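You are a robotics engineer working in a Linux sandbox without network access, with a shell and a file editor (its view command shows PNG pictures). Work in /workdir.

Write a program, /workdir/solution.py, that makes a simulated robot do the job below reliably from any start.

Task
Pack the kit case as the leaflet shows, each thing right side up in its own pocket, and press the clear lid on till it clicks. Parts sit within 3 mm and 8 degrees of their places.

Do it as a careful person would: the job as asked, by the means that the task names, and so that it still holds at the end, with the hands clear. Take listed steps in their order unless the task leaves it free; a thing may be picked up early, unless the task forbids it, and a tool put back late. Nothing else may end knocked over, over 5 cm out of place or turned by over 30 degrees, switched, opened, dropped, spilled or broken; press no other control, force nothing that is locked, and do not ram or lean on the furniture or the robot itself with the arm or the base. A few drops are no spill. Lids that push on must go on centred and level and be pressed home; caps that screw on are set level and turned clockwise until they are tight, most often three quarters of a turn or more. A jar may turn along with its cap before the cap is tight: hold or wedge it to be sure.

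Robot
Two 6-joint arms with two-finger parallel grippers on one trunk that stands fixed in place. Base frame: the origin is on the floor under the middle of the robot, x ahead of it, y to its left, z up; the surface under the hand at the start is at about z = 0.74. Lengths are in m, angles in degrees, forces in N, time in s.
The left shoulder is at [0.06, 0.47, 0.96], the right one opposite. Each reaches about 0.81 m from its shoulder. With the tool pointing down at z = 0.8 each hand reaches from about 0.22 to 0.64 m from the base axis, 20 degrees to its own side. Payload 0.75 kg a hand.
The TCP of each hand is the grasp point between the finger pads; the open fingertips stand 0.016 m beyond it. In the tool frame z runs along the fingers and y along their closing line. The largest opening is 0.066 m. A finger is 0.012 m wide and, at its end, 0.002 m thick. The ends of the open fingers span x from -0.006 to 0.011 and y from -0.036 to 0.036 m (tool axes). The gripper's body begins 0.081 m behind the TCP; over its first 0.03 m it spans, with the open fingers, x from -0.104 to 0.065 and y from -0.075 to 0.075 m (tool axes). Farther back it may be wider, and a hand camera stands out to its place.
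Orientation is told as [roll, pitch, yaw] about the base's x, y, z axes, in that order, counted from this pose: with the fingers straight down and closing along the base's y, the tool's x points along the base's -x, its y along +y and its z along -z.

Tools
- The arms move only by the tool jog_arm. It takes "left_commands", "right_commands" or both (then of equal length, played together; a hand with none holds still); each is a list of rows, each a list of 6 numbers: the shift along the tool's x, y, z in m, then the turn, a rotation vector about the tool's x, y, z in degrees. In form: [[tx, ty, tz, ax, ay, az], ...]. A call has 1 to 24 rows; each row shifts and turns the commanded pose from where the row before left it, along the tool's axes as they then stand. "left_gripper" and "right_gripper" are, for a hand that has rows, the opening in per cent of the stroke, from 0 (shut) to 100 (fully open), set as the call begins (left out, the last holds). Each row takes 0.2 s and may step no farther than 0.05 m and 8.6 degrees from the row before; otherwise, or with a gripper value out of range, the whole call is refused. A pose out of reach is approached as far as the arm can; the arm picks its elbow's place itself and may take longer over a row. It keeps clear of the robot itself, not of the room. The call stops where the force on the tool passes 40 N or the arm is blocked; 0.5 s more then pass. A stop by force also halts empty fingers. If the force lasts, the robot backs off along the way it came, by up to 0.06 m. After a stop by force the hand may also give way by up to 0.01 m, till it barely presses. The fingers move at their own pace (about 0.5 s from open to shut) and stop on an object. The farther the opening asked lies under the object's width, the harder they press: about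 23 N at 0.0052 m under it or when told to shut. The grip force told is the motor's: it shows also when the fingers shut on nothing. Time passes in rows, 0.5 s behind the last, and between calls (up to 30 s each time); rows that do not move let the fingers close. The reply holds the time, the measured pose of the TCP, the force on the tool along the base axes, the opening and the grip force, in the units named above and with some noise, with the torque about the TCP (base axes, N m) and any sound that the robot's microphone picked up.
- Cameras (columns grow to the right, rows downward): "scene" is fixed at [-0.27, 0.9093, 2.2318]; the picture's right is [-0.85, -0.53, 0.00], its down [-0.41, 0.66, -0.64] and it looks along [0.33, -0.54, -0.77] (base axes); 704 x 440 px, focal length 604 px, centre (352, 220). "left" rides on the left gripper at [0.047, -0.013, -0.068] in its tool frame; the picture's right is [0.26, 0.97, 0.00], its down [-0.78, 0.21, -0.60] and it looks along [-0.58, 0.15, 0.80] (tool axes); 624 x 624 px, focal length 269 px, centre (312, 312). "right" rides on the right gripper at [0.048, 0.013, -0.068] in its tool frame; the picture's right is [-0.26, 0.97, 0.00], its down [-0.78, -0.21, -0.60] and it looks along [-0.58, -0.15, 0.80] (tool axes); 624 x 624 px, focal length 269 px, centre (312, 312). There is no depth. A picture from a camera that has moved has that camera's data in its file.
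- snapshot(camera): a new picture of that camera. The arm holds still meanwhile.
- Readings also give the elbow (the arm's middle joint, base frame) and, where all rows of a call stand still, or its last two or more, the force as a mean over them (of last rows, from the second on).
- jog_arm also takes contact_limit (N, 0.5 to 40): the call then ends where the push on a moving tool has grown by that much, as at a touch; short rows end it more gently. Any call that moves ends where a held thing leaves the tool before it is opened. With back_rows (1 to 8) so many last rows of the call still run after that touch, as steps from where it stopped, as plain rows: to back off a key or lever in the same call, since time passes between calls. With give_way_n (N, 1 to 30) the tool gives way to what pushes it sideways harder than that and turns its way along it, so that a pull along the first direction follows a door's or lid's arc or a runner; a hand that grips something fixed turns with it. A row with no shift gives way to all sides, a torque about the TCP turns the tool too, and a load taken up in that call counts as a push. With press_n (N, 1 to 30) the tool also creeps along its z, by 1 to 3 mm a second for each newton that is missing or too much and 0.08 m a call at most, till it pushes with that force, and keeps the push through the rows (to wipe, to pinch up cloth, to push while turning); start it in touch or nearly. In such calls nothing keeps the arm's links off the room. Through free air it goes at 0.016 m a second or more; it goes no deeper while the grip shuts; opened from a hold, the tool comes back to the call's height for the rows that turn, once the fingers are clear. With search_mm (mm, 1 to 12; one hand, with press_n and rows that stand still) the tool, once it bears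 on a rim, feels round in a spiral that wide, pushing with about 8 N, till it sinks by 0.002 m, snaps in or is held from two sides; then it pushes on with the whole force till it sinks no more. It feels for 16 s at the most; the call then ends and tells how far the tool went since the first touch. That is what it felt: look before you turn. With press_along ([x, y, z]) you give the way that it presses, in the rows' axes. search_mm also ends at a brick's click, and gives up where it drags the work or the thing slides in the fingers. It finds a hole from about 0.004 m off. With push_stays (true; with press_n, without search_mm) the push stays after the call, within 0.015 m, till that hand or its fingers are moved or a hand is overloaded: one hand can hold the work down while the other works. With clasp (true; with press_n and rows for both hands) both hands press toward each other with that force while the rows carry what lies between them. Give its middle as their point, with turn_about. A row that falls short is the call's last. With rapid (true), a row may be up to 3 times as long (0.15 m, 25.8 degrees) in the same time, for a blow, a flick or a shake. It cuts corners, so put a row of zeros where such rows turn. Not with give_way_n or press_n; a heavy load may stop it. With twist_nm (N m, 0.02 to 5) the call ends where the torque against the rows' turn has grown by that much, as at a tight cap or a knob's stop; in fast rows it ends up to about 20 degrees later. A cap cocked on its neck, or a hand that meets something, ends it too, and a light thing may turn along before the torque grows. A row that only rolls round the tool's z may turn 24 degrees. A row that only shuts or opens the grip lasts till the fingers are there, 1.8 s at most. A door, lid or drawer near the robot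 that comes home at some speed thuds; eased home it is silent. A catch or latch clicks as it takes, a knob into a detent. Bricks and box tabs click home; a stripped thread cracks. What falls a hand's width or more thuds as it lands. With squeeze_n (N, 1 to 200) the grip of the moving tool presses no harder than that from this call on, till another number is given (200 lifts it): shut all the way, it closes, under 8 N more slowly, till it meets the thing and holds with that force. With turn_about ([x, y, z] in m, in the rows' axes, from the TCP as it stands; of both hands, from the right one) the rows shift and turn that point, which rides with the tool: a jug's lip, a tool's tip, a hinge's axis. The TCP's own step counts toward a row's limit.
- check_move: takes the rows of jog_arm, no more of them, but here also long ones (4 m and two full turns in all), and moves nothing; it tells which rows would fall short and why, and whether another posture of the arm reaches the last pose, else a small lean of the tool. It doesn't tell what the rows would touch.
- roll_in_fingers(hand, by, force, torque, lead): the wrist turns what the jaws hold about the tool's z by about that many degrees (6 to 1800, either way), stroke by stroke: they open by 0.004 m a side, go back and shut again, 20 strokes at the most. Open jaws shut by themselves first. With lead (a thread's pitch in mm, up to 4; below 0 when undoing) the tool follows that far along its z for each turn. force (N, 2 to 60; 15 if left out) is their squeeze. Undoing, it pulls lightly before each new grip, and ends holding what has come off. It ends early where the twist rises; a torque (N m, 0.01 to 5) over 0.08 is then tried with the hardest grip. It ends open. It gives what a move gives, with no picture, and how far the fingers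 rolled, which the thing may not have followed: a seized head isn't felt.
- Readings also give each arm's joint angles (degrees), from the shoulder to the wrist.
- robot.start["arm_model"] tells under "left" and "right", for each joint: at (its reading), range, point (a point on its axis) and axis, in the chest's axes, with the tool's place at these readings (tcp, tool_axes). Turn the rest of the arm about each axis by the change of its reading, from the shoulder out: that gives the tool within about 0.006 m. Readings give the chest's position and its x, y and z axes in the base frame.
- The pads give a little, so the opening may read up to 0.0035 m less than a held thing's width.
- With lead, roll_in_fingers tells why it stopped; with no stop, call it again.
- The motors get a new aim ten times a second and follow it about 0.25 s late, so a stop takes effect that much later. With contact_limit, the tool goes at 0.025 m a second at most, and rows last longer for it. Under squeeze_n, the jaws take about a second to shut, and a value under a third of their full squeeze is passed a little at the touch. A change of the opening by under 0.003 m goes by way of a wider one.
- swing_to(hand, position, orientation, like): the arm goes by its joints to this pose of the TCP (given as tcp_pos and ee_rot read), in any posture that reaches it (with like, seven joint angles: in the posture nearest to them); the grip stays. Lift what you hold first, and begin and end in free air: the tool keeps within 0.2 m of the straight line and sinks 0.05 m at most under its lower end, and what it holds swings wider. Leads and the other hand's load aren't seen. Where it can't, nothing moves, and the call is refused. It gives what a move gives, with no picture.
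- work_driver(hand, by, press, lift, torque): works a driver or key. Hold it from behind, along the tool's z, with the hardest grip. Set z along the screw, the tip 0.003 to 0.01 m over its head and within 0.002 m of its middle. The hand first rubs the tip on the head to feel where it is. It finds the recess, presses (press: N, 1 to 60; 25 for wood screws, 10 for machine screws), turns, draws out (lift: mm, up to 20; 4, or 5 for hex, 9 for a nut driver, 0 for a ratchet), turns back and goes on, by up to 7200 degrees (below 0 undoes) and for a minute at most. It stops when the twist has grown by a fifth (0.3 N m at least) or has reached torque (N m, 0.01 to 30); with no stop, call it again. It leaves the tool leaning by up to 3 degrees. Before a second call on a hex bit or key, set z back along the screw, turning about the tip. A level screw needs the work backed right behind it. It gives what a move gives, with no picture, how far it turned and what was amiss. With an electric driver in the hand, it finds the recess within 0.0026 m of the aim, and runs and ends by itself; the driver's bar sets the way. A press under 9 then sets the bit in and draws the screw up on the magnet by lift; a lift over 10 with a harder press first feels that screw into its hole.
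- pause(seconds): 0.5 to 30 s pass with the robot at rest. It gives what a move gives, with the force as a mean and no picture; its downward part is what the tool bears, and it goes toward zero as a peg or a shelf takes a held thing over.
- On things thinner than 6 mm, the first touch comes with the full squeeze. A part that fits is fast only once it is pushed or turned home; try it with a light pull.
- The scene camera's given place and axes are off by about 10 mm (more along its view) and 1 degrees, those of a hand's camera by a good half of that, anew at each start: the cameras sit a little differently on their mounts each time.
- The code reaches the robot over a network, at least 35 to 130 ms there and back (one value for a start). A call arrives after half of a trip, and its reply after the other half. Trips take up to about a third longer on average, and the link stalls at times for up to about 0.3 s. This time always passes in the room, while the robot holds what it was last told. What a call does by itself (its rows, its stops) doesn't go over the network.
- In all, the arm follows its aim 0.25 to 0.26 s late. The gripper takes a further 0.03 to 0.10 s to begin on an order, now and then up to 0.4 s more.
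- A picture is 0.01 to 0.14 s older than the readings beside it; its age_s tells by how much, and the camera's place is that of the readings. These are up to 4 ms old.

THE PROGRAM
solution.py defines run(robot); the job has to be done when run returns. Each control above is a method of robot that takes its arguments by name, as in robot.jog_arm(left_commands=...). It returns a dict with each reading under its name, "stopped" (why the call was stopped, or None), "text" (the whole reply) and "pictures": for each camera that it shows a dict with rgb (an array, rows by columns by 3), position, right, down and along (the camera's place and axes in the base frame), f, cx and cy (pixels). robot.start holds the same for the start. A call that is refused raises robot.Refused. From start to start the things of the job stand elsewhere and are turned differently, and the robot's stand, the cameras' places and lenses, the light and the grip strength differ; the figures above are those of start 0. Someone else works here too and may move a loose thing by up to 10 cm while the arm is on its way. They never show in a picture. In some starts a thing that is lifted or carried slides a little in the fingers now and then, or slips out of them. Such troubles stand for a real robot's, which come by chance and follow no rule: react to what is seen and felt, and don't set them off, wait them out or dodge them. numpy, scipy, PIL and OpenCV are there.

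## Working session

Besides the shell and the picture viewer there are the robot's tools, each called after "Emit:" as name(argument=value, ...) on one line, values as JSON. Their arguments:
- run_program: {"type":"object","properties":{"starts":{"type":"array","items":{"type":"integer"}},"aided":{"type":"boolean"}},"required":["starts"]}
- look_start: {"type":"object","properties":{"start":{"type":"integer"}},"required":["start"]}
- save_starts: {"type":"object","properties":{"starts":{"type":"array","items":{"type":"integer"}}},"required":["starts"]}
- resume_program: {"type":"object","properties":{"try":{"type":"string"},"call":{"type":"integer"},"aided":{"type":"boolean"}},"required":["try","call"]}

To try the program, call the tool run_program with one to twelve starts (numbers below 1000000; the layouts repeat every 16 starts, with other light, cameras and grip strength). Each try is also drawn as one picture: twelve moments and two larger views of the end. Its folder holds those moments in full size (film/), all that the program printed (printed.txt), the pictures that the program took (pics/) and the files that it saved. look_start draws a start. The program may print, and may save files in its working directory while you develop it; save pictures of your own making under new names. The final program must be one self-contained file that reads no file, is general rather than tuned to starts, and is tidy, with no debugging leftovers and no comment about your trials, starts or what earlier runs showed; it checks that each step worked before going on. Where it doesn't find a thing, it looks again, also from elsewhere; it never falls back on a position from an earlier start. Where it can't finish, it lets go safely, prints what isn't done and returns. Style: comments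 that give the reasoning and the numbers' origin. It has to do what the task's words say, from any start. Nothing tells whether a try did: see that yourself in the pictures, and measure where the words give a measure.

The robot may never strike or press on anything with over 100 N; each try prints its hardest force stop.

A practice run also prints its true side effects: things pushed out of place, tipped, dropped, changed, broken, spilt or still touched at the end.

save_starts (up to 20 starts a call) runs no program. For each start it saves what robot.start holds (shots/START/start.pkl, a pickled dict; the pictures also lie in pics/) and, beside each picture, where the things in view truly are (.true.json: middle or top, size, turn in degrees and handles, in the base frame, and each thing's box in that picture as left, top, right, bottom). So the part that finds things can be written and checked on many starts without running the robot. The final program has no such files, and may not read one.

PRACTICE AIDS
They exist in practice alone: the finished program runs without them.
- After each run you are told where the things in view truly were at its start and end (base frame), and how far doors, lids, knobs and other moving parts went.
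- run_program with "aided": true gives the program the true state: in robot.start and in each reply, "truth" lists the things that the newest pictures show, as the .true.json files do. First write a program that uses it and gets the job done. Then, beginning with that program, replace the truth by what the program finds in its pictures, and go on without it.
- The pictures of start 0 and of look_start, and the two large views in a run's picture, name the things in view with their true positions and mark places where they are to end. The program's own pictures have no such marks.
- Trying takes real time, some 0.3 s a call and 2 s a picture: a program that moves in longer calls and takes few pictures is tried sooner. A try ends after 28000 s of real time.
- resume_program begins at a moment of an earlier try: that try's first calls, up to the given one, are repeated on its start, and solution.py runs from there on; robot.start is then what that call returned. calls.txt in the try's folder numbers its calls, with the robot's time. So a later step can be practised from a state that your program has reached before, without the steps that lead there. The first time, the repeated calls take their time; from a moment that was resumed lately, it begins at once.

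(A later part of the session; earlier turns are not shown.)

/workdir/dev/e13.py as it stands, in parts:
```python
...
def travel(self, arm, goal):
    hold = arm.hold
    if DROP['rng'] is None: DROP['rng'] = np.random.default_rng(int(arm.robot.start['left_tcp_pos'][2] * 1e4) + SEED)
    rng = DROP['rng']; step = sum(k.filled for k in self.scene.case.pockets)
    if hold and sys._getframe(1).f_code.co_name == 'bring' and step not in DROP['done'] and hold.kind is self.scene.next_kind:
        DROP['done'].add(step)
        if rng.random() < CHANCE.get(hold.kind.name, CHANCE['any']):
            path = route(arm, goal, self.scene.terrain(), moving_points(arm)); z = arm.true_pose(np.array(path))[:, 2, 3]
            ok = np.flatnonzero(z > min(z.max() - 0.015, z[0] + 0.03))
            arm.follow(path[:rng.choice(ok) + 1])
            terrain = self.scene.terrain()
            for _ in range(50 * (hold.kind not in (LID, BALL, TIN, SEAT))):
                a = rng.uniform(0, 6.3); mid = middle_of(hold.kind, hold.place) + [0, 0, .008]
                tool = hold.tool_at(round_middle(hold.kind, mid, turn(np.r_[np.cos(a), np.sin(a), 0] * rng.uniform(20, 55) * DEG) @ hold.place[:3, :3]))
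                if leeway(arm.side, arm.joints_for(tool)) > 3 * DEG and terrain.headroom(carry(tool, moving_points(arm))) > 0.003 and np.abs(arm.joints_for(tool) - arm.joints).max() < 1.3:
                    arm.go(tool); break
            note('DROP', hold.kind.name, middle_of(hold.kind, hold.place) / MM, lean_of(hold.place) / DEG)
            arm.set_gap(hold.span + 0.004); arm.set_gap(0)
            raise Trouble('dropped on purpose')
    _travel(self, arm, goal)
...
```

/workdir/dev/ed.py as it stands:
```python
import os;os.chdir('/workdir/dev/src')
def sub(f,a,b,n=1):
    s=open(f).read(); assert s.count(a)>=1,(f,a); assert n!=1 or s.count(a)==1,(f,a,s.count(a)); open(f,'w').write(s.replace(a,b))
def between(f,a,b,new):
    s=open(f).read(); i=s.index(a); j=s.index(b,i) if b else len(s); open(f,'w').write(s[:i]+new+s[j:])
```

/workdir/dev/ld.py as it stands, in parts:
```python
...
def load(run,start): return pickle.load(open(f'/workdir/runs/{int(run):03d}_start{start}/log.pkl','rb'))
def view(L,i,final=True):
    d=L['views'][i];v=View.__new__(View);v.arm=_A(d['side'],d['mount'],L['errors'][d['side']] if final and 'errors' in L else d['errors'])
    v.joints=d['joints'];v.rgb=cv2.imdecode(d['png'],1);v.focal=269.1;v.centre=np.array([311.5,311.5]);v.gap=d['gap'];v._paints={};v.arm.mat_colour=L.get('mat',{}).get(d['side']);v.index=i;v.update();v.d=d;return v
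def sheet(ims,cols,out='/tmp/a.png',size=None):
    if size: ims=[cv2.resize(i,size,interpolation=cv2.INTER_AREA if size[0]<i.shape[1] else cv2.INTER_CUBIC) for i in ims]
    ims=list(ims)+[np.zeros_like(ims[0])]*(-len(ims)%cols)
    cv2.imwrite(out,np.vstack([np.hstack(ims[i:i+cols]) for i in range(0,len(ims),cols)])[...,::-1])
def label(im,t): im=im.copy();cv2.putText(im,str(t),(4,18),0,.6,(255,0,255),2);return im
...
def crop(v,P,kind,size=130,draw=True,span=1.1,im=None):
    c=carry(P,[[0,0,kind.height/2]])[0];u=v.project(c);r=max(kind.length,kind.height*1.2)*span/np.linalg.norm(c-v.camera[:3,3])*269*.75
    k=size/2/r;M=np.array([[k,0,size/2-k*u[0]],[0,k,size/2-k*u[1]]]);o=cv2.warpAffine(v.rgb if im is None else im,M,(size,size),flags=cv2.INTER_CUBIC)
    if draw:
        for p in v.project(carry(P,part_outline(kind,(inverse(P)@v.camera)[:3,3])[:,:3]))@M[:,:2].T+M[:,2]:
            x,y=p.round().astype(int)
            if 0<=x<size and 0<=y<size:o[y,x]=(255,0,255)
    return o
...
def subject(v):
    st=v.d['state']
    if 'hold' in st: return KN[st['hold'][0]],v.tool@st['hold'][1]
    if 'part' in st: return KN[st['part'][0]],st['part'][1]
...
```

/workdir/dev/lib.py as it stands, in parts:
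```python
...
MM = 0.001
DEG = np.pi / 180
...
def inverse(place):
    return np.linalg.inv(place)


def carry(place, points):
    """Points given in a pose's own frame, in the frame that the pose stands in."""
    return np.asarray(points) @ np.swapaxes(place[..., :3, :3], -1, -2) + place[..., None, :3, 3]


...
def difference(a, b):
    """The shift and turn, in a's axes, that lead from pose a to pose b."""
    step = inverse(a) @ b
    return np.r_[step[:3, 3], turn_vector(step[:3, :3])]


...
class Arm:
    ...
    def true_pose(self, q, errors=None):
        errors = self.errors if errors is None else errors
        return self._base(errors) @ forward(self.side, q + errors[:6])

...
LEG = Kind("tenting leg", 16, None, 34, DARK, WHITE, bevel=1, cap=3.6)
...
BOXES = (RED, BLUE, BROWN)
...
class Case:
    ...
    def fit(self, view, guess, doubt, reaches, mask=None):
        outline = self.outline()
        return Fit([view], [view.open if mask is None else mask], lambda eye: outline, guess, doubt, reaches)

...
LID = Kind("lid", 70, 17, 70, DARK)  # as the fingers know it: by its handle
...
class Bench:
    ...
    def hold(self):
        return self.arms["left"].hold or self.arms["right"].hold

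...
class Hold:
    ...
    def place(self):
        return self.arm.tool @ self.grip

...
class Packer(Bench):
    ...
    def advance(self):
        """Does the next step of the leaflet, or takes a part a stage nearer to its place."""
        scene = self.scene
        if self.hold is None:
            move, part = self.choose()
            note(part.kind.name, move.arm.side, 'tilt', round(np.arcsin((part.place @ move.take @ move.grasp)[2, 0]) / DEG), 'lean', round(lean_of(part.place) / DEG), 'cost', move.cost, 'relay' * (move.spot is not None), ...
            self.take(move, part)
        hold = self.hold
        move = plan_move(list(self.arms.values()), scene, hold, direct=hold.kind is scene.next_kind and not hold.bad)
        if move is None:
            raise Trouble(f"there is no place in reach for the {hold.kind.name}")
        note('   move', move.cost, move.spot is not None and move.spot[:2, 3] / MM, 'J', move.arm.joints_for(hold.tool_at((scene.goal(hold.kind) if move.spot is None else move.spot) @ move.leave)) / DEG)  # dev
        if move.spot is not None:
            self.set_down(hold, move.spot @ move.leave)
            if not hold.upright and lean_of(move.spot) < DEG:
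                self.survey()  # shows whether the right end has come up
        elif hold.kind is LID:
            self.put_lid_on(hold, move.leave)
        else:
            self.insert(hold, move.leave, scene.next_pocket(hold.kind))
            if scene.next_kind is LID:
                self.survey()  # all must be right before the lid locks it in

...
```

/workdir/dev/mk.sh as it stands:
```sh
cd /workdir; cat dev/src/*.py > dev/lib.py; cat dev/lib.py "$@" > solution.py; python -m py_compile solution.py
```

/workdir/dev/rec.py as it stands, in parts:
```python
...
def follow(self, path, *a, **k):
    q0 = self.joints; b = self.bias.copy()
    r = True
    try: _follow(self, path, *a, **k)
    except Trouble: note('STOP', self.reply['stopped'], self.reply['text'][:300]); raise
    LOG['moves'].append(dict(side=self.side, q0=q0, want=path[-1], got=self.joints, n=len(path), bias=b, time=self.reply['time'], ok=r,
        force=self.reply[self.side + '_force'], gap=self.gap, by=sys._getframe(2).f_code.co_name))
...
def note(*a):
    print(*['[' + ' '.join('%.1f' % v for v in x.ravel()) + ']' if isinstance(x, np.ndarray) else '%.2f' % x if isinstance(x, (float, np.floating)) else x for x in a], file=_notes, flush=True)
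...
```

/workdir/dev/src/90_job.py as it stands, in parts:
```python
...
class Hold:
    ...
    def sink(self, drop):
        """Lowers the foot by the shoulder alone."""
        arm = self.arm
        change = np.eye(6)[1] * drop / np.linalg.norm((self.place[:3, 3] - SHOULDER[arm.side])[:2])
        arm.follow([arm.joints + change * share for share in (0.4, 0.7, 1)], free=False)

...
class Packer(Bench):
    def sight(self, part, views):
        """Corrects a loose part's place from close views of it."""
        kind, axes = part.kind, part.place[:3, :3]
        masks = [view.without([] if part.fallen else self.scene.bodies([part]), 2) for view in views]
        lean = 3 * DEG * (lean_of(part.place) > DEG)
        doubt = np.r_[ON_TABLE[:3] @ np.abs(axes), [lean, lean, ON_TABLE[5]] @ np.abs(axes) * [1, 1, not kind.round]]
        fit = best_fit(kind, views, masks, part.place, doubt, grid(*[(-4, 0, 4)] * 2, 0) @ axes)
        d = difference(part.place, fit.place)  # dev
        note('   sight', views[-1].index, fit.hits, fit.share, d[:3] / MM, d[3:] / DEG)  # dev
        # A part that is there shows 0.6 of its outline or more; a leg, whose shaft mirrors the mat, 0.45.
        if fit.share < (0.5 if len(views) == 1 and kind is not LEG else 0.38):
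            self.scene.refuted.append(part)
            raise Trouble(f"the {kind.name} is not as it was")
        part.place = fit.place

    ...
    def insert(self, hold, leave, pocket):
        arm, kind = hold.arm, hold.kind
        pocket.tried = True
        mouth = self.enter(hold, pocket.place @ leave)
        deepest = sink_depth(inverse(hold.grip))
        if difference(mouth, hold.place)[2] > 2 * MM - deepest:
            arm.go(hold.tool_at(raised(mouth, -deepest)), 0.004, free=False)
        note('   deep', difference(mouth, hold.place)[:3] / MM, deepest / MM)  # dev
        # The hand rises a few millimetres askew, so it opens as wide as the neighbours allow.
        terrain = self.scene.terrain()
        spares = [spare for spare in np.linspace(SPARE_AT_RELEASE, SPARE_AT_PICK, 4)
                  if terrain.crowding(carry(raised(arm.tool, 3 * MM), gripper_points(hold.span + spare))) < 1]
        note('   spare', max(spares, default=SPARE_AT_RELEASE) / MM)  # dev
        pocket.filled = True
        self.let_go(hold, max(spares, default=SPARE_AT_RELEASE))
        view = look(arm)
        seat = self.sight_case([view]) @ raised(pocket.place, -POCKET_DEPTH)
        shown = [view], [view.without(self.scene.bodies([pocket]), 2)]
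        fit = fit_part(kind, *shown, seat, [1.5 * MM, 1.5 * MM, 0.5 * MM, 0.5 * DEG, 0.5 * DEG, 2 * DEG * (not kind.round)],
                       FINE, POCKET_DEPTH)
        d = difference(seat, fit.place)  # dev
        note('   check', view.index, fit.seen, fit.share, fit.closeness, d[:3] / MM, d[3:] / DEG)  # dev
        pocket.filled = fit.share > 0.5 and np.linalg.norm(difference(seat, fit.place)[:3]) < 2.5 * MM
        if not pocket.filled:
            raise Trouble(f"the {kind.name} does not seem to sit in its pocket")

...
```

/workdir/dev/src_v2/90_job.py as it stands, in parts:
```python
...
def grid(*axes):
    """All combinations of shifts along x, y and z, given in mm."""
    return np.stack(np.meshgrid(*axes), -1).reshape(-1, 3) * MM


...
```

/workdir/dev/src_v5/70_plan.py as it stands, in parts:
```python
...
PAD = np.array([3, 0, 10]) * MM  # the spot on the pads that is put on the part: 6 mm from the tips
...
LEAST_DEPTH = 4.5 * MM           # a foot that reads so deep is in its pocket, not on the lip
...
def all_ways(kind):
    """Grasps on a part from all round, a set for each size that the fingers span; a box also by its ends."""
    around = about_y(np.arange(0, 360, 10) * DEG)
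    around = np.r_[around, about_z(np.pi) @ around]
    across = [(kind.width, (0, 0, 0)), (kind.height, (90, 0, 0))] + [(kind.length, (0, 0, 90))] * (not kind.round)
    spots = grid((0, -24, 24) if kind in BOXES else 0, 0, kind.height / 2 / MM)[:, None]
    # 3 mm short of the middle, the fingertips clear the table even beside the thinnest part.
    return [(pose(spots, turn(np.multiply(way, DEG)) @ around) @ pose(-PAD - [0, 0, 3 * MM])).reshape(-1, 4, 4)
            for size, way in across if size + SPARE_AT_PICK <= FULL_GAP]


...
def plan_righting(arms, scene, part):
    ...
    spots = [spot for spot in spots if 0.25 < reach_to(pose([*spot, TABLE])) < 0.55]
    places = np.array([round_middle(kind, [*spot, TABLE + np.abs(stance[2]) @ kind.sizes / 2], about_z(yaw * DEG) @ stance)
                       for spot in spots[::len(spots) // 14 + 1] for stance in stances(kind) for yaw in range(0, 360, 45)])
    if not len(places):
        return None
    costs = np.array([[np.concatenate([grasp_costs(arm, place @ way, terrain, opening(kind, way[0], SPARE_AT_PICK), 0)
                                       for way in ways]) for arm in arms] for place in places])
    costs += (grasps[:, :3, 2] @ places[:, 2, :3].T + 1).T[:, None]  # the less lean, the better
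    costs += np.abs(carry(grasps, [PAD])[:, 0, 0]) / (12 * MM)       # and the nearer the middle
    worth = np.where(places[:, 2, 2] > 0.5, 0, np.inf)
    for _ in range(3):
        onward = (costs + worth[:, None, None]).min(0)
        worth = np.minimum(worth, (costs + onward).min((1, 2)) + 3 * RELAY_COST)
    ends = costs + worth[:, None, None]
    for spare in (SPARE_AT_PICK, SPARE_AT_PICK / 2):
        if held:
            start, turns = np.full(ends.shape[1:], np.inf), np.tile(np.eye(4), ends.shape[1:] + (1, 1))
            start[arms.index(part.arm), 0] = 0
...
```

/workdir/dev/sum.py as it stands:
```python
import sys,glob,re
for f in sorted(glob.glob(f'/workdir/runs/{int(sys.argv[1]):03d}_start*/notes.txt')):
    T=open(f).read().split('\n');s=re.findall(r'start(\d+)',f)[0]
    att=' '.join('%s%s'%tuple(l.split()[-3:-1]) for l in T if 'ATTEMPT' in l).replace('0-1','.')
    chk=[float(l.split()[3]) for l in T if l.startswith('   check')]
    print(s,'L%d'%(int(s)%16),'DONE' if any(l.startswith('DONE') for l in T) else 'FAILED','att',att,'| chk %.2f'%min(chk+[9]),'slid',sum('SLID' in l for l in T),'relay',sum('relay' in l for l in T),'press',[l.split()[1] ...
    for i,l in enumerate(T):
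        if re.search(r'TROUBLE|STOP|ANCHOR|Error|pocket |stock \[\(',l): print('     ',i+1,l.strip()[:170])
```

Emit:
run_program(starts=[71,72,73,74], aided=true)

```text
start 71: the program ran to its end; ended at 1105 s after 726 calls; force stops 0; side effects: none; picture: runs/029_start71/film.png
truly, at the start (base frame, m): kit case middle [0.403, -0.07, 0.751], turned 4.0 degrees; red switch box middle [0.423, -0.275, 0.751], turned 108.0 degrees; brown switch box middle [0.563, -0.229, 0.751], turned -165.0 degrees; blue switch box middle [0.305, -0.213, 0.751], turned 177.0 degrees; white controller pack middle [0.304, -0.28, 0.751], turned -126.0 degrees; white controller pack middle [0.273, -0.507, 0.751], turned -162.0 degrees; purple ball middle [0.595, 0.192, 0.757], turned 48.0 degrees; black ball seat middle [0.547, 0.307, 0.751], turned -49.0 degrees; cable tin middle [0.522, 0.086, 0.752], turned -80.0 degrees; tenting leg middle [0.231, -0.094, 0.757], turned -71.0 degrees; tenting leg middle [0.319, 0.251, 0.757], turned 53.0 degrees; tenting leg middle [0.296, 0.164, 0.757], turned 70.0 degrees; tenting leg middle [0.249, 0.062, 0.757], turned 135.0 degrees; brass knob middle [0.372, 0.319, 0.751], turned 27.0 degrees; brass knob middle [0.478, 0.286, 0.751], turned 169.0 degrees; screw vial middle [0.422, 0.196, 0.76], turned -41.0 degrees
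truly, at the end (base frame, m): kit case middle [0.404, -0.068, 0.751], turned 4.0 degrees; red switch box middle [0.314, -0.015, 0.761], turned 4.0 degrees; brown switch box middle [0.399, -0.009, 0.761], turned -176.0 degrees; blue switch box middle [0.484, -0.003, 0.761], turned 4.0 degrees; white controller pack middle [0.508, -0.06, 0.761], turned -176.0 degrees; white controller pack middle [0.465, -0.064, 0.761], turned 4.0 degrees; purple ball middle [0.301, -0.075, 0.767], turned 38.0 degrees; black ball seat middle [0.352, -0.071, 0.761], turned -63.0 degrees; cable tin middle [0.41, -0.067, 0.762], turned -92.0 degrees; tenting leg middle [0.356, -0.132, 0.767], turned -97.0 degrees; tenting leg middle [0.301, -0.135, 0.767], turned 134.0 degrees; tenting leg middle [0.328, -0.134, 0.767], turned -15.0 degrees; tenting leg middle [0.384, -0.13, 0.767], turned 139.0 degrees; brass knob middle [0.447, -0.125, 0.761], turned 148.0 degrees; brass knob middle [0.415, -0.128, 0.761], turned -146.0 degrees; screw vial middle [0.479, -0.123, 0.77], turned -47.0 degrees

start 72: the program ran to its end; ended at 1400 s after 893 calls; force stops 0; side effects: none; picture: runs/029_start72/film.png
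truly, at the start (base frame, m): kit case middle [0.475, -0.044, 0.751], turned -88.0 degrees; red switch box middle [0.311, -0.128, 0.751], turned -72.0 degrees; brown switch box middle [0.354, -0.477, 0.751], turned 12.0 degrees; blue switch box middle [0.606, -0.178, 0.751], turned 99.0 degrees; white controller pack middle [0.42, -0.222, 0.751], turned 18.0 degrees; white controller pack middle [0.34, -0.333, 0.751], turned 56.0 degrees; purple ball middle [0.565, 0.162, 0.757], turned 53.0 degrees; black ball seat middle [0.451, 0.383, 0.751], turned -177.0 degrees; cable tin middle [0.723, 0.245, 0.752], turned 124.0 degrees; tenting leg middle [0.616, 0.211, 0.757], turned 130.0 degrees; tenting leg middle [0.5, 0.326, 0.757], turned 110.0 degrees; tenting leg middle [0.604, 0.032, 0.757], turned 34.0 degrees; tenting leg middle [0.288, 0.305, 0.757], turned -160.0 degrees; brass knob middle [0.388, 0.296, 0.751], turned 109.0 degrees; brass knob middle [0.492, 0.274, 0.751], turned -162.0 degrees; screw vial middle [0.442, 0.265, 0.76], turned -132.0 degrees
truly, at the end (base frame, m): kit case middle [0.476, -0.041, 0.751], turned -88.0 degrees; red switch box middle [0.532, 0.047, 0.761], turned -88.0 degrees; brown switch box middle [0.535, -0.039, 0.761], turned -87.0 degrees; blue switch box middle [0.539, -0.124, 0.761], turned 93.0 degrees; white controller pack middle [0.479, -0.145, 0.761], turned -88.0 degrees; white controller pack middle [0.478, -0.103, 0.761], turned 92.0 degrees; purple ball middle [0.471, 0.062, 0.767], turned 16.0 degrees; black ball seat middle [0.473, 0.012, 0.761], turned 137.0 degrees; cable tin middle [0.475, -0.047, 0.762], turned 97.0 degrees; tenting leg middle [0.414, -0.019, 0.767], turned 73.0 degrees; tenting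 leg middle [0.413, 0.009, 0.767], turned 71.0 degrees; tenting leg middle [0.41, 0.065, 0.767], turned -10.0 degrees; tenting leg middle [0.412, 0.037, 0.767], turned 173.0 degrees; brass knob middle [0.416, -0.05, 0.761], turned 112.0 degrees; brass knob middle [0.418, -0.082, 0.761], turned -20.0 degrees; screw vial middle [0.419, -0.115, 0.77], turned -88.0 degrees

start 73: the program ran to its end; ended at 1034 s after 701 calls; force stops 0; side effects: none; picture: runs/029_start73/film.png
truly, at the start (base frame, m): kit case middle [0.408, 0.038, 0.751], turned -97.0 degrees; red switch box middle [0.343, -0.279, 0.751], turned -85.0 degrees; brown switch box middle [0.428, -0.395, 0.751], turned -55.0 degrees; blue switch box middle [0.252, -0.314, 0.751], turned -86.0 degrees; white controller pack middle [0.273, -0.191, 0.751], turned -122.0 degrees; white controller pack middle [0.506, -0.161, 0.751], turned 87.0 degrees; purple ball middle [0.675, 0.387, 0.757], turned 128.0 degrees; black ball seat middle [0.494, 0.464, 0.751], turned -152.0 degrees; cable tin middle [0.561, -0.067, 0.752], turned -79.0 degrees; tenting leg middle [0.314, 0.271, 0.757], turned 163.0 degrees; tenting leg middle [0.23, 0.124, 0.757], turned -154.0 degrees; tenting leg middle [0.256, 0.423, 0.757], turned 40.0 degrees; tenting leg middle [0.453, 0.228, 0.757], turned 94.0 degrees; brass knob middle [0.349, 0.339, 0.751], turned 76.0 degrees; brass knob middle [0.251, 0.165, 0.751], turned -89.0 degrees; screw vial middle [0.398, 0.241, 0.76], turned -29.0 degrees
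truly, at the end (base frame, m): kit case middle [0.41, 0.039, 0.751], turned -97.0 degrees; red switch box middle [0.481, 0.116, 0.761], turned -97.0 degrees; white controller pack middle [0.396, -0.064, 0.761], turned -97.0 degrees; white controller pack middle [0.402, -0.022, 0.761], turned 83.0 degrees; purple ball middle [0.422, 0.14, 0.767], turned 61.0 degrees; black ball seat middle [0.416, 0.091, 0.761], turned 139.0 degrees; cable tin middle [0.409, 0.033, 0.762], turned -56.0 degrees; tenting leg middle [0.357, 0.099, 0.767], turned 126.0 degrees; tenting leg middle [0.364, 0.154, 0.767], turned 110.0 degrees; tenting leg middle [0.361, 0.126, 0.767], turned -48.0 degrees; tenting leg middle [0.353, 0.071, 0.767], turned 37.0 degrees; brass knob middle [0.35, 0.039, 0.761], turned -155.0 degrees; screw vial middle [0.341, -0.023, 0.77], turned -95.0 degrees; lube pot middle [0.337, -0.058, 0.764], turned -145.0 degrees; clear lid middle [0.41, 0.039, 0.787], turned -97.0 degrees; green plug middle [0.318, -0.499, 0.746], turned -2.0 degrees

start 74: the program ran to its end; ended at 1406 s after 912 calls; force stops 0; side effects: none; picture: runs/029_start74/film.png
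truly, at the start (base frame, m): kit case middle [0.406, -0.127, 0.751], turned -92.0 degrees; red switch box middle [0.262, -0.181, 0.751], turned -97.0 degrees; brown switch box middle [0.348, -0.564, 0.751], turned -83.0 degrees; blue switch box middle [0.378, -0.383, 0.751], turned 145.0 degrees; white controller pack middle [0.263, -0.348, 0.751], turned -109.0 degrees; white controller pack middle [0.31, -0.452, 0.751], turned -115.0 degrees; purple ball middle [0.37, 0.202, 0.757], turned 137.0 degrees; black ball seat middle [0.479, 0.086, 0.751], turned 26.0 degrees; cable tin middle [0.583, -0.107, 0.752], turned 170.0 degrees; tenting leg middle [0.413, 0.301, 0.757], turned -110.0 degrees; tenting leg middle [0.365, 0.294, 0.757], turned 101.0 degrees; tenting leg middle [0.551, 0.225, 0.757], turned -82.0 degrees; tenting leg middle [0.313, 0.323, 0.757], turned -5.0 degrees; brass knob middle [0.559, 0.183, 0.751], turned 57.0 degrees; brass knob middle [0.316, 0.112, 0.751], turned 160.0 degrees; screw vial middle [0.274, 0.072, 0.76], turned 96.0 degrees
truly, at the end (base frame, m): kit case middle [0.404, -0.123, 0.751], turned -92.0 degrees; red switch box middle [0.467, -0.04, 0.761], turned 88.0 degrees; brown switch box middle [0.463, -0.126, 0.761], turned 88.0 degrees; blue switch box middle [0.46, -0.21, 0.761], turned -92.0 degrees; white controller pack middle [0.4, -0.227, 0.761], turned -92.0 degrees; white controller pack middle [0.402, -0.184, 0.761], turned -92.0 degrees; purple ball middle [0.407, -0.022, 0.767], turned 112.0 degrees; black ball seat middle [0.405, -0.071, 0.761], turned 5.0 degrees; cable tin middle [0.404, -0.129, 0.762], turned 179.0 degrees; tenting leg middle [0.347, -0.012, 0.767], turned -141.0 degrees; tenting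 leg middle [0.345, -0.068, 0.767], turned 79.0 degrees; tenting leg middle [0.347, -0.042, 0.767], turned -124.0 degrees; tenting leg middle [0.345, -0.097, 0.767], turned -5.0 degrees; brass knob middle [0.342, -0.16, 0.761], turned 89.0 degrees; brass knob middle [0.343, -0.128, 0.761], turned 132.0 degrees; screw vial middle [0.341, -0.192, 0.77], turned 116.0 degrees
```

```bash
cd /workdir && python dev/sum.py 29 | grep -v 'pocket '; for s in 71 72 73 74; do echo == $s; grep -E 'DROP|fallen' runs/029_start$s/notes.txt | cut -c1-200; done; grep -h spare runs/029*/notes.txt | sort | uniq -c
```

```text
71 L7 DONE att 01 01 00 00 01 00 00 01 00 01 00 00 00 01 01 00 00 | chk 0.81 slid 3 relay 5 press ['8', '13']
      225 TROUBLE dropped on purpose
      227 stock [('knob', 1)]
      275 TROUBLE dropped on purpose
      386 TROUBLE dropped on purpose
72 L8 DONE att 00 . 00 01 02 00 00 00 01 00 00 01 00 01 00 02 00 | chk 0.83 slid 2 relay 4 press ['8', '13']
      231 TROUBLE dropped on purpose
      234 stock [('knob', 1)]
      284 TROUBLE dropped on purpose
      400 TROUBLE dropped on purpose
      402 stock [('lid', 1)]
      406 TROUBLE the lid is not as it was
      408 stock [('lid', 1)]
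      412 TROUBLE the lid is not as it was
      414 stock [('lid', 1)]
      418 TROUBLE the lid is not as it was
      420 stock [('lid', 1)]
73 L9 DONE att 01 01 01 00 00 00 00 00 00 00 00 01 00 00 00 01 00 | chk 0.80 slid 1 relay 2 press ['8', '13']
      222 TROUBLE dropped on purpose
      251 TROUBLE dropped on purpose
      254 stock [('knob', 1)]
      379 TROUBLE dropped on purpose
74 L10 DONE att 00 01 00 00 00 00 00 00 00 00 01 00 00 00 00 00 00 00 | chk 0.39 slid 0 relay 5 press ['8']
      163 TROUBLE the controller pack does not seem to sit in its pocket
      167 TROUBLE no controller pack is in reach
      172 TROUBLE no controller pack is in reach
      175 stock [('controller pack', 1)]
      260 TROUBLE dropped on purpose
      263 stock [('knob', 1)]
      291 TROUBLE dropped on purpose
      295 stock [('knob', 1)]
      432 TROUBLE dropped on purpose
      434 stock [('lid', 1)]
== 71
DROP knob [382.5 319.0 816.2] 41.56
   fallen knob [134, 135, 136, 137] [400.0 340.0 750.0] [400.1 341.2 749.4] lean 90.56 close 0.56 top [0.9 0.1 1.0] merit 0.56 other 0.48
DROP knob [300.9 55.4 819.4] 29.98
DROP lid [511.7 -401.8 839.3] 0.56
== 72
DROP knob [493.1 280.6 807.9] 21.09
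   fallen knob [138, 139, 140, 141] [530.0 294.0 750.0] [531.2 293.4 751.0] lean 89.99 close 0.73 top [1.0 0.1 1.0] merit 0.73 other 0.63
DROP knob [437.7 275.2 828.9] 34.67
DROP lid [476.4 -37.3 841.6] 0.35
   fallen lid [264, 265, 266, 267] [463.7 -53.0 825.0] [476.2 -38.0 813.0 478.7 -38.0 809.0 478.7 -93.0 805.0] [477.6 -37.3 753.1] lean 0.34 yaw 93.22 447 0.42
   fallen lid [285, 286, 287, 288] [475.9 -56.0 825.0] [478.4 -36.0 809.0 478.4 -36.0 809.0 475.9 -36.0 805.0] [477.0 -37.5 752.5] lean 0.48 yaw 93.13 519 0.45
   fallen lid [306, 307, 308, 309] [482.2 -40.8 825.0] [477.2 -38.3 813.0 477.2 -35.8 809.0 472.2 -35.8 809.0] [477.2 -37.1 752.8] lean 0.32 yaw 92.90 568 0.48
   fallen lid [327, 328, 329, 330] [462.7 -27.0 825.0] [477.7 -37.0 813.0 477.7 -37.0 809.0 485.2 -34.5 809.0] [477.7 -37.4 753.1] lean 0.05 yaw 92.98 550 0.47
== 73
DROP knob [394.0 215.0 838.4] 28.53
DROP knob [346.7 44.5 817.8] 47.04
   fallen knob [157, 158, 159, 160] [348.0 44.0 774.0] [347.8 44.2 768.1] lean 44.44 close 0.64 top [1.0 0.0 1.0] merit 0.64 other 0.54
DROP lid [596.2 -368.4 840.6] 0.30
== 74
   fallen controller pack [143, 144, 145, 146] [396.0 -224.0 774.0] [406.9 -221.6 766.2] lean 16.72 close 0.63 top [1.0 0.0 1.0] merit 0.63 other 0.52
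DROP knob [356.6 -16.1 817.0] 39.83
   fallen knob [211, 212, 213, 214] [348.0 -20.0 766.0] [347.6 -19.1 772.7] lean 0.13 close 0.71 top [1.0 0.0 1.0] merit 0.71 other 0.59
DROP knob [447.9 -50.8 821.6] 51.73
   fallen knob [242, 243, 244, 245] [442.0 -44.0 774.0] [442.3 -43.7 772.3] lean 89.46 close 0.61 top [1.0 0.2 1.0] merit 0.61 other 0.51
DROP lid [405.4 -117.4 832.9] 0.47
   fallen lid [345, 346, 347, 348] [420.6 -109.9 825.0] [408.1 -117.4 809.0 408.1 -117.4 813.0 408.1 -117.4 813.0] [407.5 -117.1 751.9] lean 0.39 yaw 89.37 527 0.48
      1    spare 11.00
     63    spare 14.00
      1    spare 8.00
```

```bash
cd /workdir && sed -n 146,190p runs/029_start74/notes.txt | cut -c1-200; cd dev; python - <<'EOF'
from ld import *
L=load(29,74)
n=[i for i,d in enumerate(L['views']) if d['tag']=='insert' and i<100][-1]
k,P=subject(view(L,n-1));ims=[]
for i in (n-3,n-2,n-1,n,143,144,145,146):
    v=view(L,i);ims.append(label(crop(v,P,k,380,span=2.2,draw=False),i))
sheet(ims,4)
EOF
```

```text
   sight 89 168 0.83 [-0.1 -0.0 -0.0] [0.0 0.0 0.0]
   off [-0.5 -0.3 -0.1] held 90 70 0.69 [0.1 0.0 0.1] [-0.2 -0.3 -0.2] gap 24.30
   move 0.65 False J [32.0 37.4 91.9 4.8 63.1 32.4]
   hand 91 70 0.80 [-0.1 0.0 0.5 -0.5] | 0.77 [0.2 0.0 0.6 -1.7] gap 24.30
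   case 91 111 0.85 [-0.4 -0.2 0.2] [0.3 -0.1 0.0]
   hand 92 51 0.73 [-0.1 0.0 0.5 -0.4] | 0.77 [-0.5 0.1 1.6 -0.9] gap 24.30
   case 92 161 0.79 [-0.0 0.0 0.1] [0.2 -0.1 0.0]
   line [-0.4 -1.6 -0.1] 5.59
   line [-0.2 -0.2 -0.1] 5.14
   sink [-0.4 0.1 -2.2] [-0.7, -1.5, -0.5] inside 6.00
   bear 0 [-0.4 -1.5 -8.8] [-7.5, -3.7, 5.3]
   hand 93 48 0.66 [0.0 0.0 0.4 -0.3] | 0.79 [0.3 0.0 0.6 -1.9] gap 24.30
   ATTEMPT controller pack 0 0 9.15
   deep [-0.4 -1.4 -9.2] 7.94
   spare 14.00
   case 94 111 0.93 [-3.8 -0.8 0.5] [0.5 -0.3 -0.2]
   check 94 83 0.39 0.33 [-0.4 0.6 -0.1] [-0.0 -0.0 -0.0]
TROUBLE the controller pack does not seem to sit in its pocket 
find_case 704 0.67
   pocket controller pack False 0.02 0.77 0.27 0.70 [-0.0 0.8 4.1]
   stock []
TROUBLE no controller pack is in reach 
find_case 816 0.73
   pocket ball True 0.54 0.73 0.46 0.63 [1.0 -0.1 0.5]
   pocket controller pack False 0.02 0.95 0.30 0.81 [0.0 1.2 4.5]
   stock []
TROUBLE no controller pack is in reach 
find_case 722 0.69
   pocket controller pack False 0.02 0.01 0.31 0.31 [-0.5 4.7 3.4]
   stock [('controller pack', 1)]
   fallen controller pack [143, 144, 145, 146] [396.0 -224.0 774.0] [406.9 -221.6 766.2] lean 16.72 close 0.63 top [1.0 0.0 1.0] merit 0.63 other 0.52
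   righting 14.00 0.18 0.12 0.00 to lean 0.00 tilt 20.00 span 40.00
controller pack right tilt 3 lean 17 cost 0.30 relay [407.1 -218.3] t 568.70
   sight 147 87 0.95 [0.4 -0.2 -0.0] [-0.4 -1.2 -0.1]
   sight 148 147 0.84 [0.1 -0.4 0.4] [-0.8 0.2 -0.1]
   off [0.7 1.4 -0.9] held 149 70 0.84 [0.7 -0.2 -0.3] [0.2 0.1 0.1] gap 38.00
   righting 14.00 0.00 0.18 0.00 to lean 0.00 tilt 20.66 span 40.00
   move 0.18 [330.0 -540.0] J [-11.6 27.5 119.1 -6.5 57.4 -4.2]
   down [0.1 0.1 -0.0] [0.1 -0.0 -0.1]
find_case 961 0.80
   pocket controller pack False 0.00 0.00 0.17 0.28 [-3.9 1.9 2.3]
   stock []
controller pack right tilt 5 lean 0 cost 1.69  [329.6 -540.3] t 644.00
   sight 167 95 0.91 [-0.2 -0.6 -0.5] [0.0 -0.0 0.2]
   sight 168 165 0.80 [0.1 -0.2 0.2] [0.0 -0.0 -0.1]
```

View /tmp/a.png

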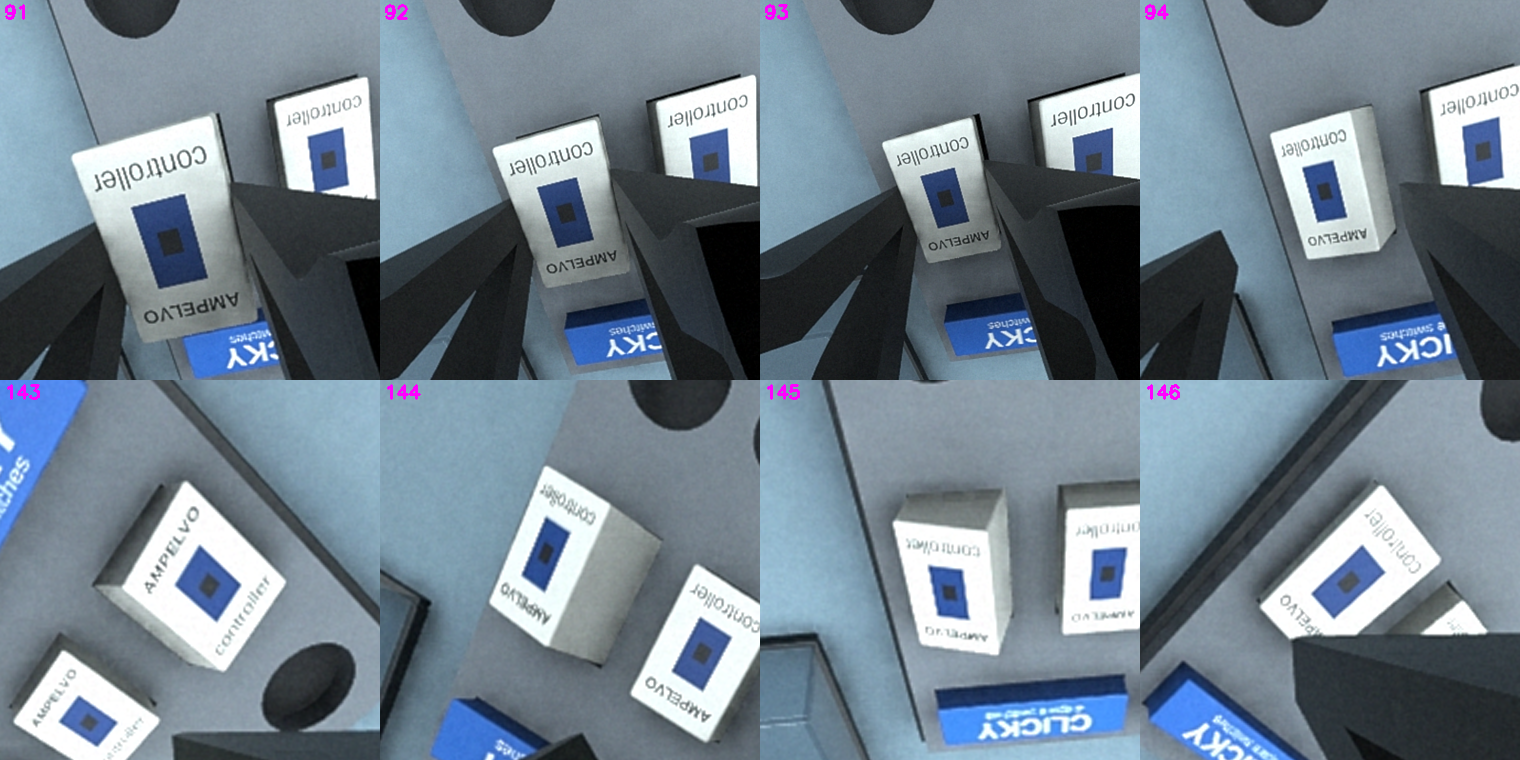

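```bash
cd /workdir && head -3 runs/029_start74/calls.txt | cut -c1-200; cd dev; python - <<'EOF'
from ld import *
from ld import _A
import re,collections
for run,s,n in ((29,74,93),(28,68,97)):
    L=load(run,s);v=view(L,n);t0=L['views'][n]['time'];t1=L['views'][n+1]['time'];k,P=subject(v);a=v.arm
    print(s,t0,t1)
    for m in L['moves']:
        if t0-6<m['time']<=t1:
            f=lambda q:(inverse(P)@a.true_pose(q))[:3,3]/MM
            print(m['by'],m['time'],m['n'],f(m['q0']),f(m['want']),f(m['got']),'bias',m['bias']/DEG,m['force'],m['gap'])
    print('view',(inverse(P)@v.tool)[:3,3]/MM)
D=collections.defaultdict(list)
for f in sorted(glob.glob('/workdir/runs/02[289]_start*/notes.txt')):
    T=open(f).read().split('\n')
    for i,l in enumerate(T):
        if 'ATTEMPT' in l:k=' '.join(l.split()[1:-3])
        if l.startswith('   check'):D[k].append(np.hypot(*map(float,re.findall(r'\[(\S+) (\S+)',T[i-1])[0])))
for k in D:print(k,len(D[k]),np.percentile(D[k],[50,90,100]))
EOF
```

```text
1 0.8 s swing_to
2 4.2 s jog_arm
3 4.9 s swing_to
74 355.1 358.2
enter 350.4 3 [ 2.63  0.72 76.47] [ 4.74  0.68 39.54] [ 5.08  1.46 40.11] bias [ 0.11  0.25 -0.38  0.12 -0.02  0.12] [1.8, 0.1, -0.7] 0.0243
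enter 351.7 1 [ 5.08  1.46 40.11] [ 6.64  1.86 39.84] [ 6.3   1.86 39.69] bias [ 0.12  0.25 -0.32  0.03 -0.05  0.1 ] [-2.1, -0.4, 0.7] 0.0243
enter 353.2 3 [ 6.3   1.86 39.69] [ 3.29 -0.08 30.45] [ 4.65  0.86 32.31] bias [ 0.12  0.25 -0.32 -0.04 -0.08  0.1 ] [-0.7, -1.5, -0.5] 0.0243
let_go 358.2 4 [ 5.97 -2.69 25.58] [ 5.67 -3.06 75.57] [ 6.79 -0.62 74.08] bias [ 0.12  0.25 -0.32 -0.04 -0.08  0.1 ] [3.1, 1.3, -2.2] 0.0403
view [ 4.49 -0.12 25.41]
68 379.9 382.9
enter 375.2 3 [ 0.85 -1.84 75.32] [ 2.22 -0.48 38.11] [ 1.4  -0.68 37.26] bias [ 0.04 -0.15  0.34  0.2  -0.11 -0.37] [-12.0, -8.7, -3.2] 0.0246
enter 376.4 1 [ 1.4  -0.68 37.26] [ 2.79 -1.46 37.48] [ 2.51 -1.31 37.58] bias [ 0.11 -0.33  0.63  0.1  -0.41 -0.23] [11.1, 7.3, -1.2] 0.0246
enter 378.0 3 [ 2.51 -1.31 37.58] [ 0.76  0.15 29.42] [ 0.71 -0.07 29.94] bias [ 0.11 -0.33  0.63  0.16 -0.55 -0.23] [5.9, 4.6, -0.7] 0.0246
let_go 382.9 4 [ 2.29 -0.07 25.63] [ 2.57  0.59 75.62] [ 3.2  -0.55 76.75] bias [ 0.11 -0.33  0.63  0.16 -0.55 -0.23] [11.6, 8.9, 0.8] 0.0306
view [ 1.69  0.15 25.44]
red switch box 24 [0.36 0.58 0.64]
brown switch box 23 [0.22 0.44 1.17]
blue switch box 25 [0.3  0.96 1.4 ]
cable tin 23 [0.22 0.82 3.47]
ball seat 23 [0.32 0.71 3.71]
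ball 23 [0.32 0.61 1.68]
controller pack 48 [0.28 1.12 3.88]
lube pot 23 [0.36 0.86 1.63]
screw vial 23 [0.22 0.45 0.63]
knob 42 [0.22 0.45 0.89]
tenting leg 80 [0.3  0.82 6.  ]
```

```bash
cd /workdir; python - <<'EOF'
import re,glob,numpy as np
R=[]
for f in sorted(glob.glob('/workdir/runs/02[12689]_start*/notes.txt')):
    T=open(f).read().split('\n')
    for i,l in enumerate(T):
        if 'ATTEMPT' in l:k=' '.join(l.split()[1:-3])
        if l.startswith('   deep'): z,d=map(float,re.findall(r' (\S+)\] (\S+)',l)[0])
        if l.startswith('   spare'): sp=l.split()[1]
        if l.startswith('   check'):R.append((-z-d,d,np.hypot(*map(float,re.findall(r'\[(\S+) (\S+)',T[i-1])[0])),k,f[14:25]))
A=np.array([r[:3] for r in R]);m=A[:,1]<10.5
for lo,hi in ((-9,-1),(-1,-.5),(-.5,0),(0,.5),(.5,1),(1,1.5),(1.5,9)):
    s=A[m&(A[:,0]>=lo)&(A[:,0]<hi),2];print(lo,hi,len(s),np.round(np.percentile(s,[50,90,100]),1) if len(s) else '')
for r in sorted(R,key=lambda r:-r[2])[:14]:print(np.round(r[:3],1),*r[3:])
EOF
```

```text
-9 -1 46 [0.3 0.9 2.4]
-1 -0.5 31 [0.2 0.5 1. ]
-0.5 0 48 [0.2 1.  1.6]
0 0.5 52 [0.3 1.4 3.7]
0.5 1 54 [0.3 0.9 4.1]
1 1.5 28 [0.3 1.  3.9]
1.5 9 15 [0.3 0.5 3.5]
[-3. 11.  6.] tenting leg 022_start52
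[0.6 7.1 4.1] ball 021_start53
[1.3 7.9 3.9] controller pack 029_start74
[0.3 7.7 3.7] ball seat 022_start51
[1.5 8.6 3.5] cable tin 022_start54
[1.1 6.  3.1] controller pack 028_start68
[-0.4 11.   3. ] tenting leg 029_start71
[-0.3 11.   2.5] tenting leg 022_start55
[-1.7  6.9  2.4] ball seat 021_start48
[-1.3 11.   2.1] tenting leg 021_start48
[0.  6.8 2.1] brown switch box 021_start62
[0.5 8.4 2. ] ball 021_start48
[0.5 8.  2. ] controller pack 028_start69
[0.8 7.  2. ] controller pack 028_start68
```

```bash
cd /workdir/dev && python - <<'EOF'
import sys;sys.path.insert(0,'/workdir/dev')
from ed import *
f='90_job.py'
sub(f,'''        note('   deep', difference(mouth, hold.place)[:3] / MM, deepest / MM)  # dev
''','''        note('   deep', difference(mouth, hold.place)[:3] / MM, deepest / MM)  # dev
        # Fingertips that bear on the foam would drag the case as they part, and stay against the part.
        excess = -difference(mouth, hold.place)[2] - max(deepest - MM, LEAST_DEPTH + MM)
        if excess > 0.5 * MM:
            hold.sink(-excess)
            note('   eased', excess / MM, difference(mouth, hold.place)[:3] / MM)  # dev
''')
sub(f,'''        # A part that is there shows 0.6 of its outline or more; a leg, whose shaft mirrors the mat, 0.45.
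        if fit.share < (0.5 if len(views) == 1 and kind is not LEG else 0.38):''','''        # A part that is there shows 0.6 of its outline or more; a leg, whose shaft mirrors the mat,
        # or the lid over the case, only 0.42.
        if fit.share < (0.5 if len(views) == 1 and kind not in (LEG, LID) else 0.35):''')
f='70_plan.py'
sub(f,'''    spots = grid((0, -24, 24) if kind in BOXES else 0, 0, kind.height / 2 / MM)[:, None]
''','''    # The spot near the top is for a part that is stuck in a pocket.
    spots = np.r_[grid((0, -24, 24) if kind in BOXES else 0, 0, kind.height / 2 / MM), [(0, 0, kind.height - 6 * MM)]][:, None]
''')
sub(f,'''    costs += np.abs(carry(grasps, [PAD])[:, 0, 0]) / (12 * MM)       # and the nearer the middle
''','''    costs += np.linalg.norm(carry(grasps, [PAD])[:, 0] - [0, 0, kind.height / 2], axis=1) / (12 * MM)  # and the more central
''')
EOF
cat > cfg.py <<'EOF'
SEED, CHANCE = 7, {'any': 0.0, 'lid': 1.0, 'knob': 1.0}
EOF
sh mk.sh dev/rec.py dev/cfg.py dev/e13.py dev/e8.py
```

```text
(no output)
```

```bash
cd /workdir/dev && python - <<'EOF'
import sys;sys.path.insert(0,'/workdir/dev')
from ed import *
sub('../e13.py',"            arm.follow(path[:rng.choice(ok) + 1])","""            if hold.kind is LID:
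                d = np.linalg.norm((arm.true_pose(np.array(path)) @ hold.grip)[:, :2, 3] - self.scene.case.place[:2, 3], axis=1)
                ok = np.flatnonzero((d > 0.02) & (d < 0.17))
            arm.follow(path[:rng.choice(ok) + 1])""")
EOF
sh mk.sh dev/rec.py dev/cfg.py dev/e13.py dev/e8.py
```

```text
(no output)
```

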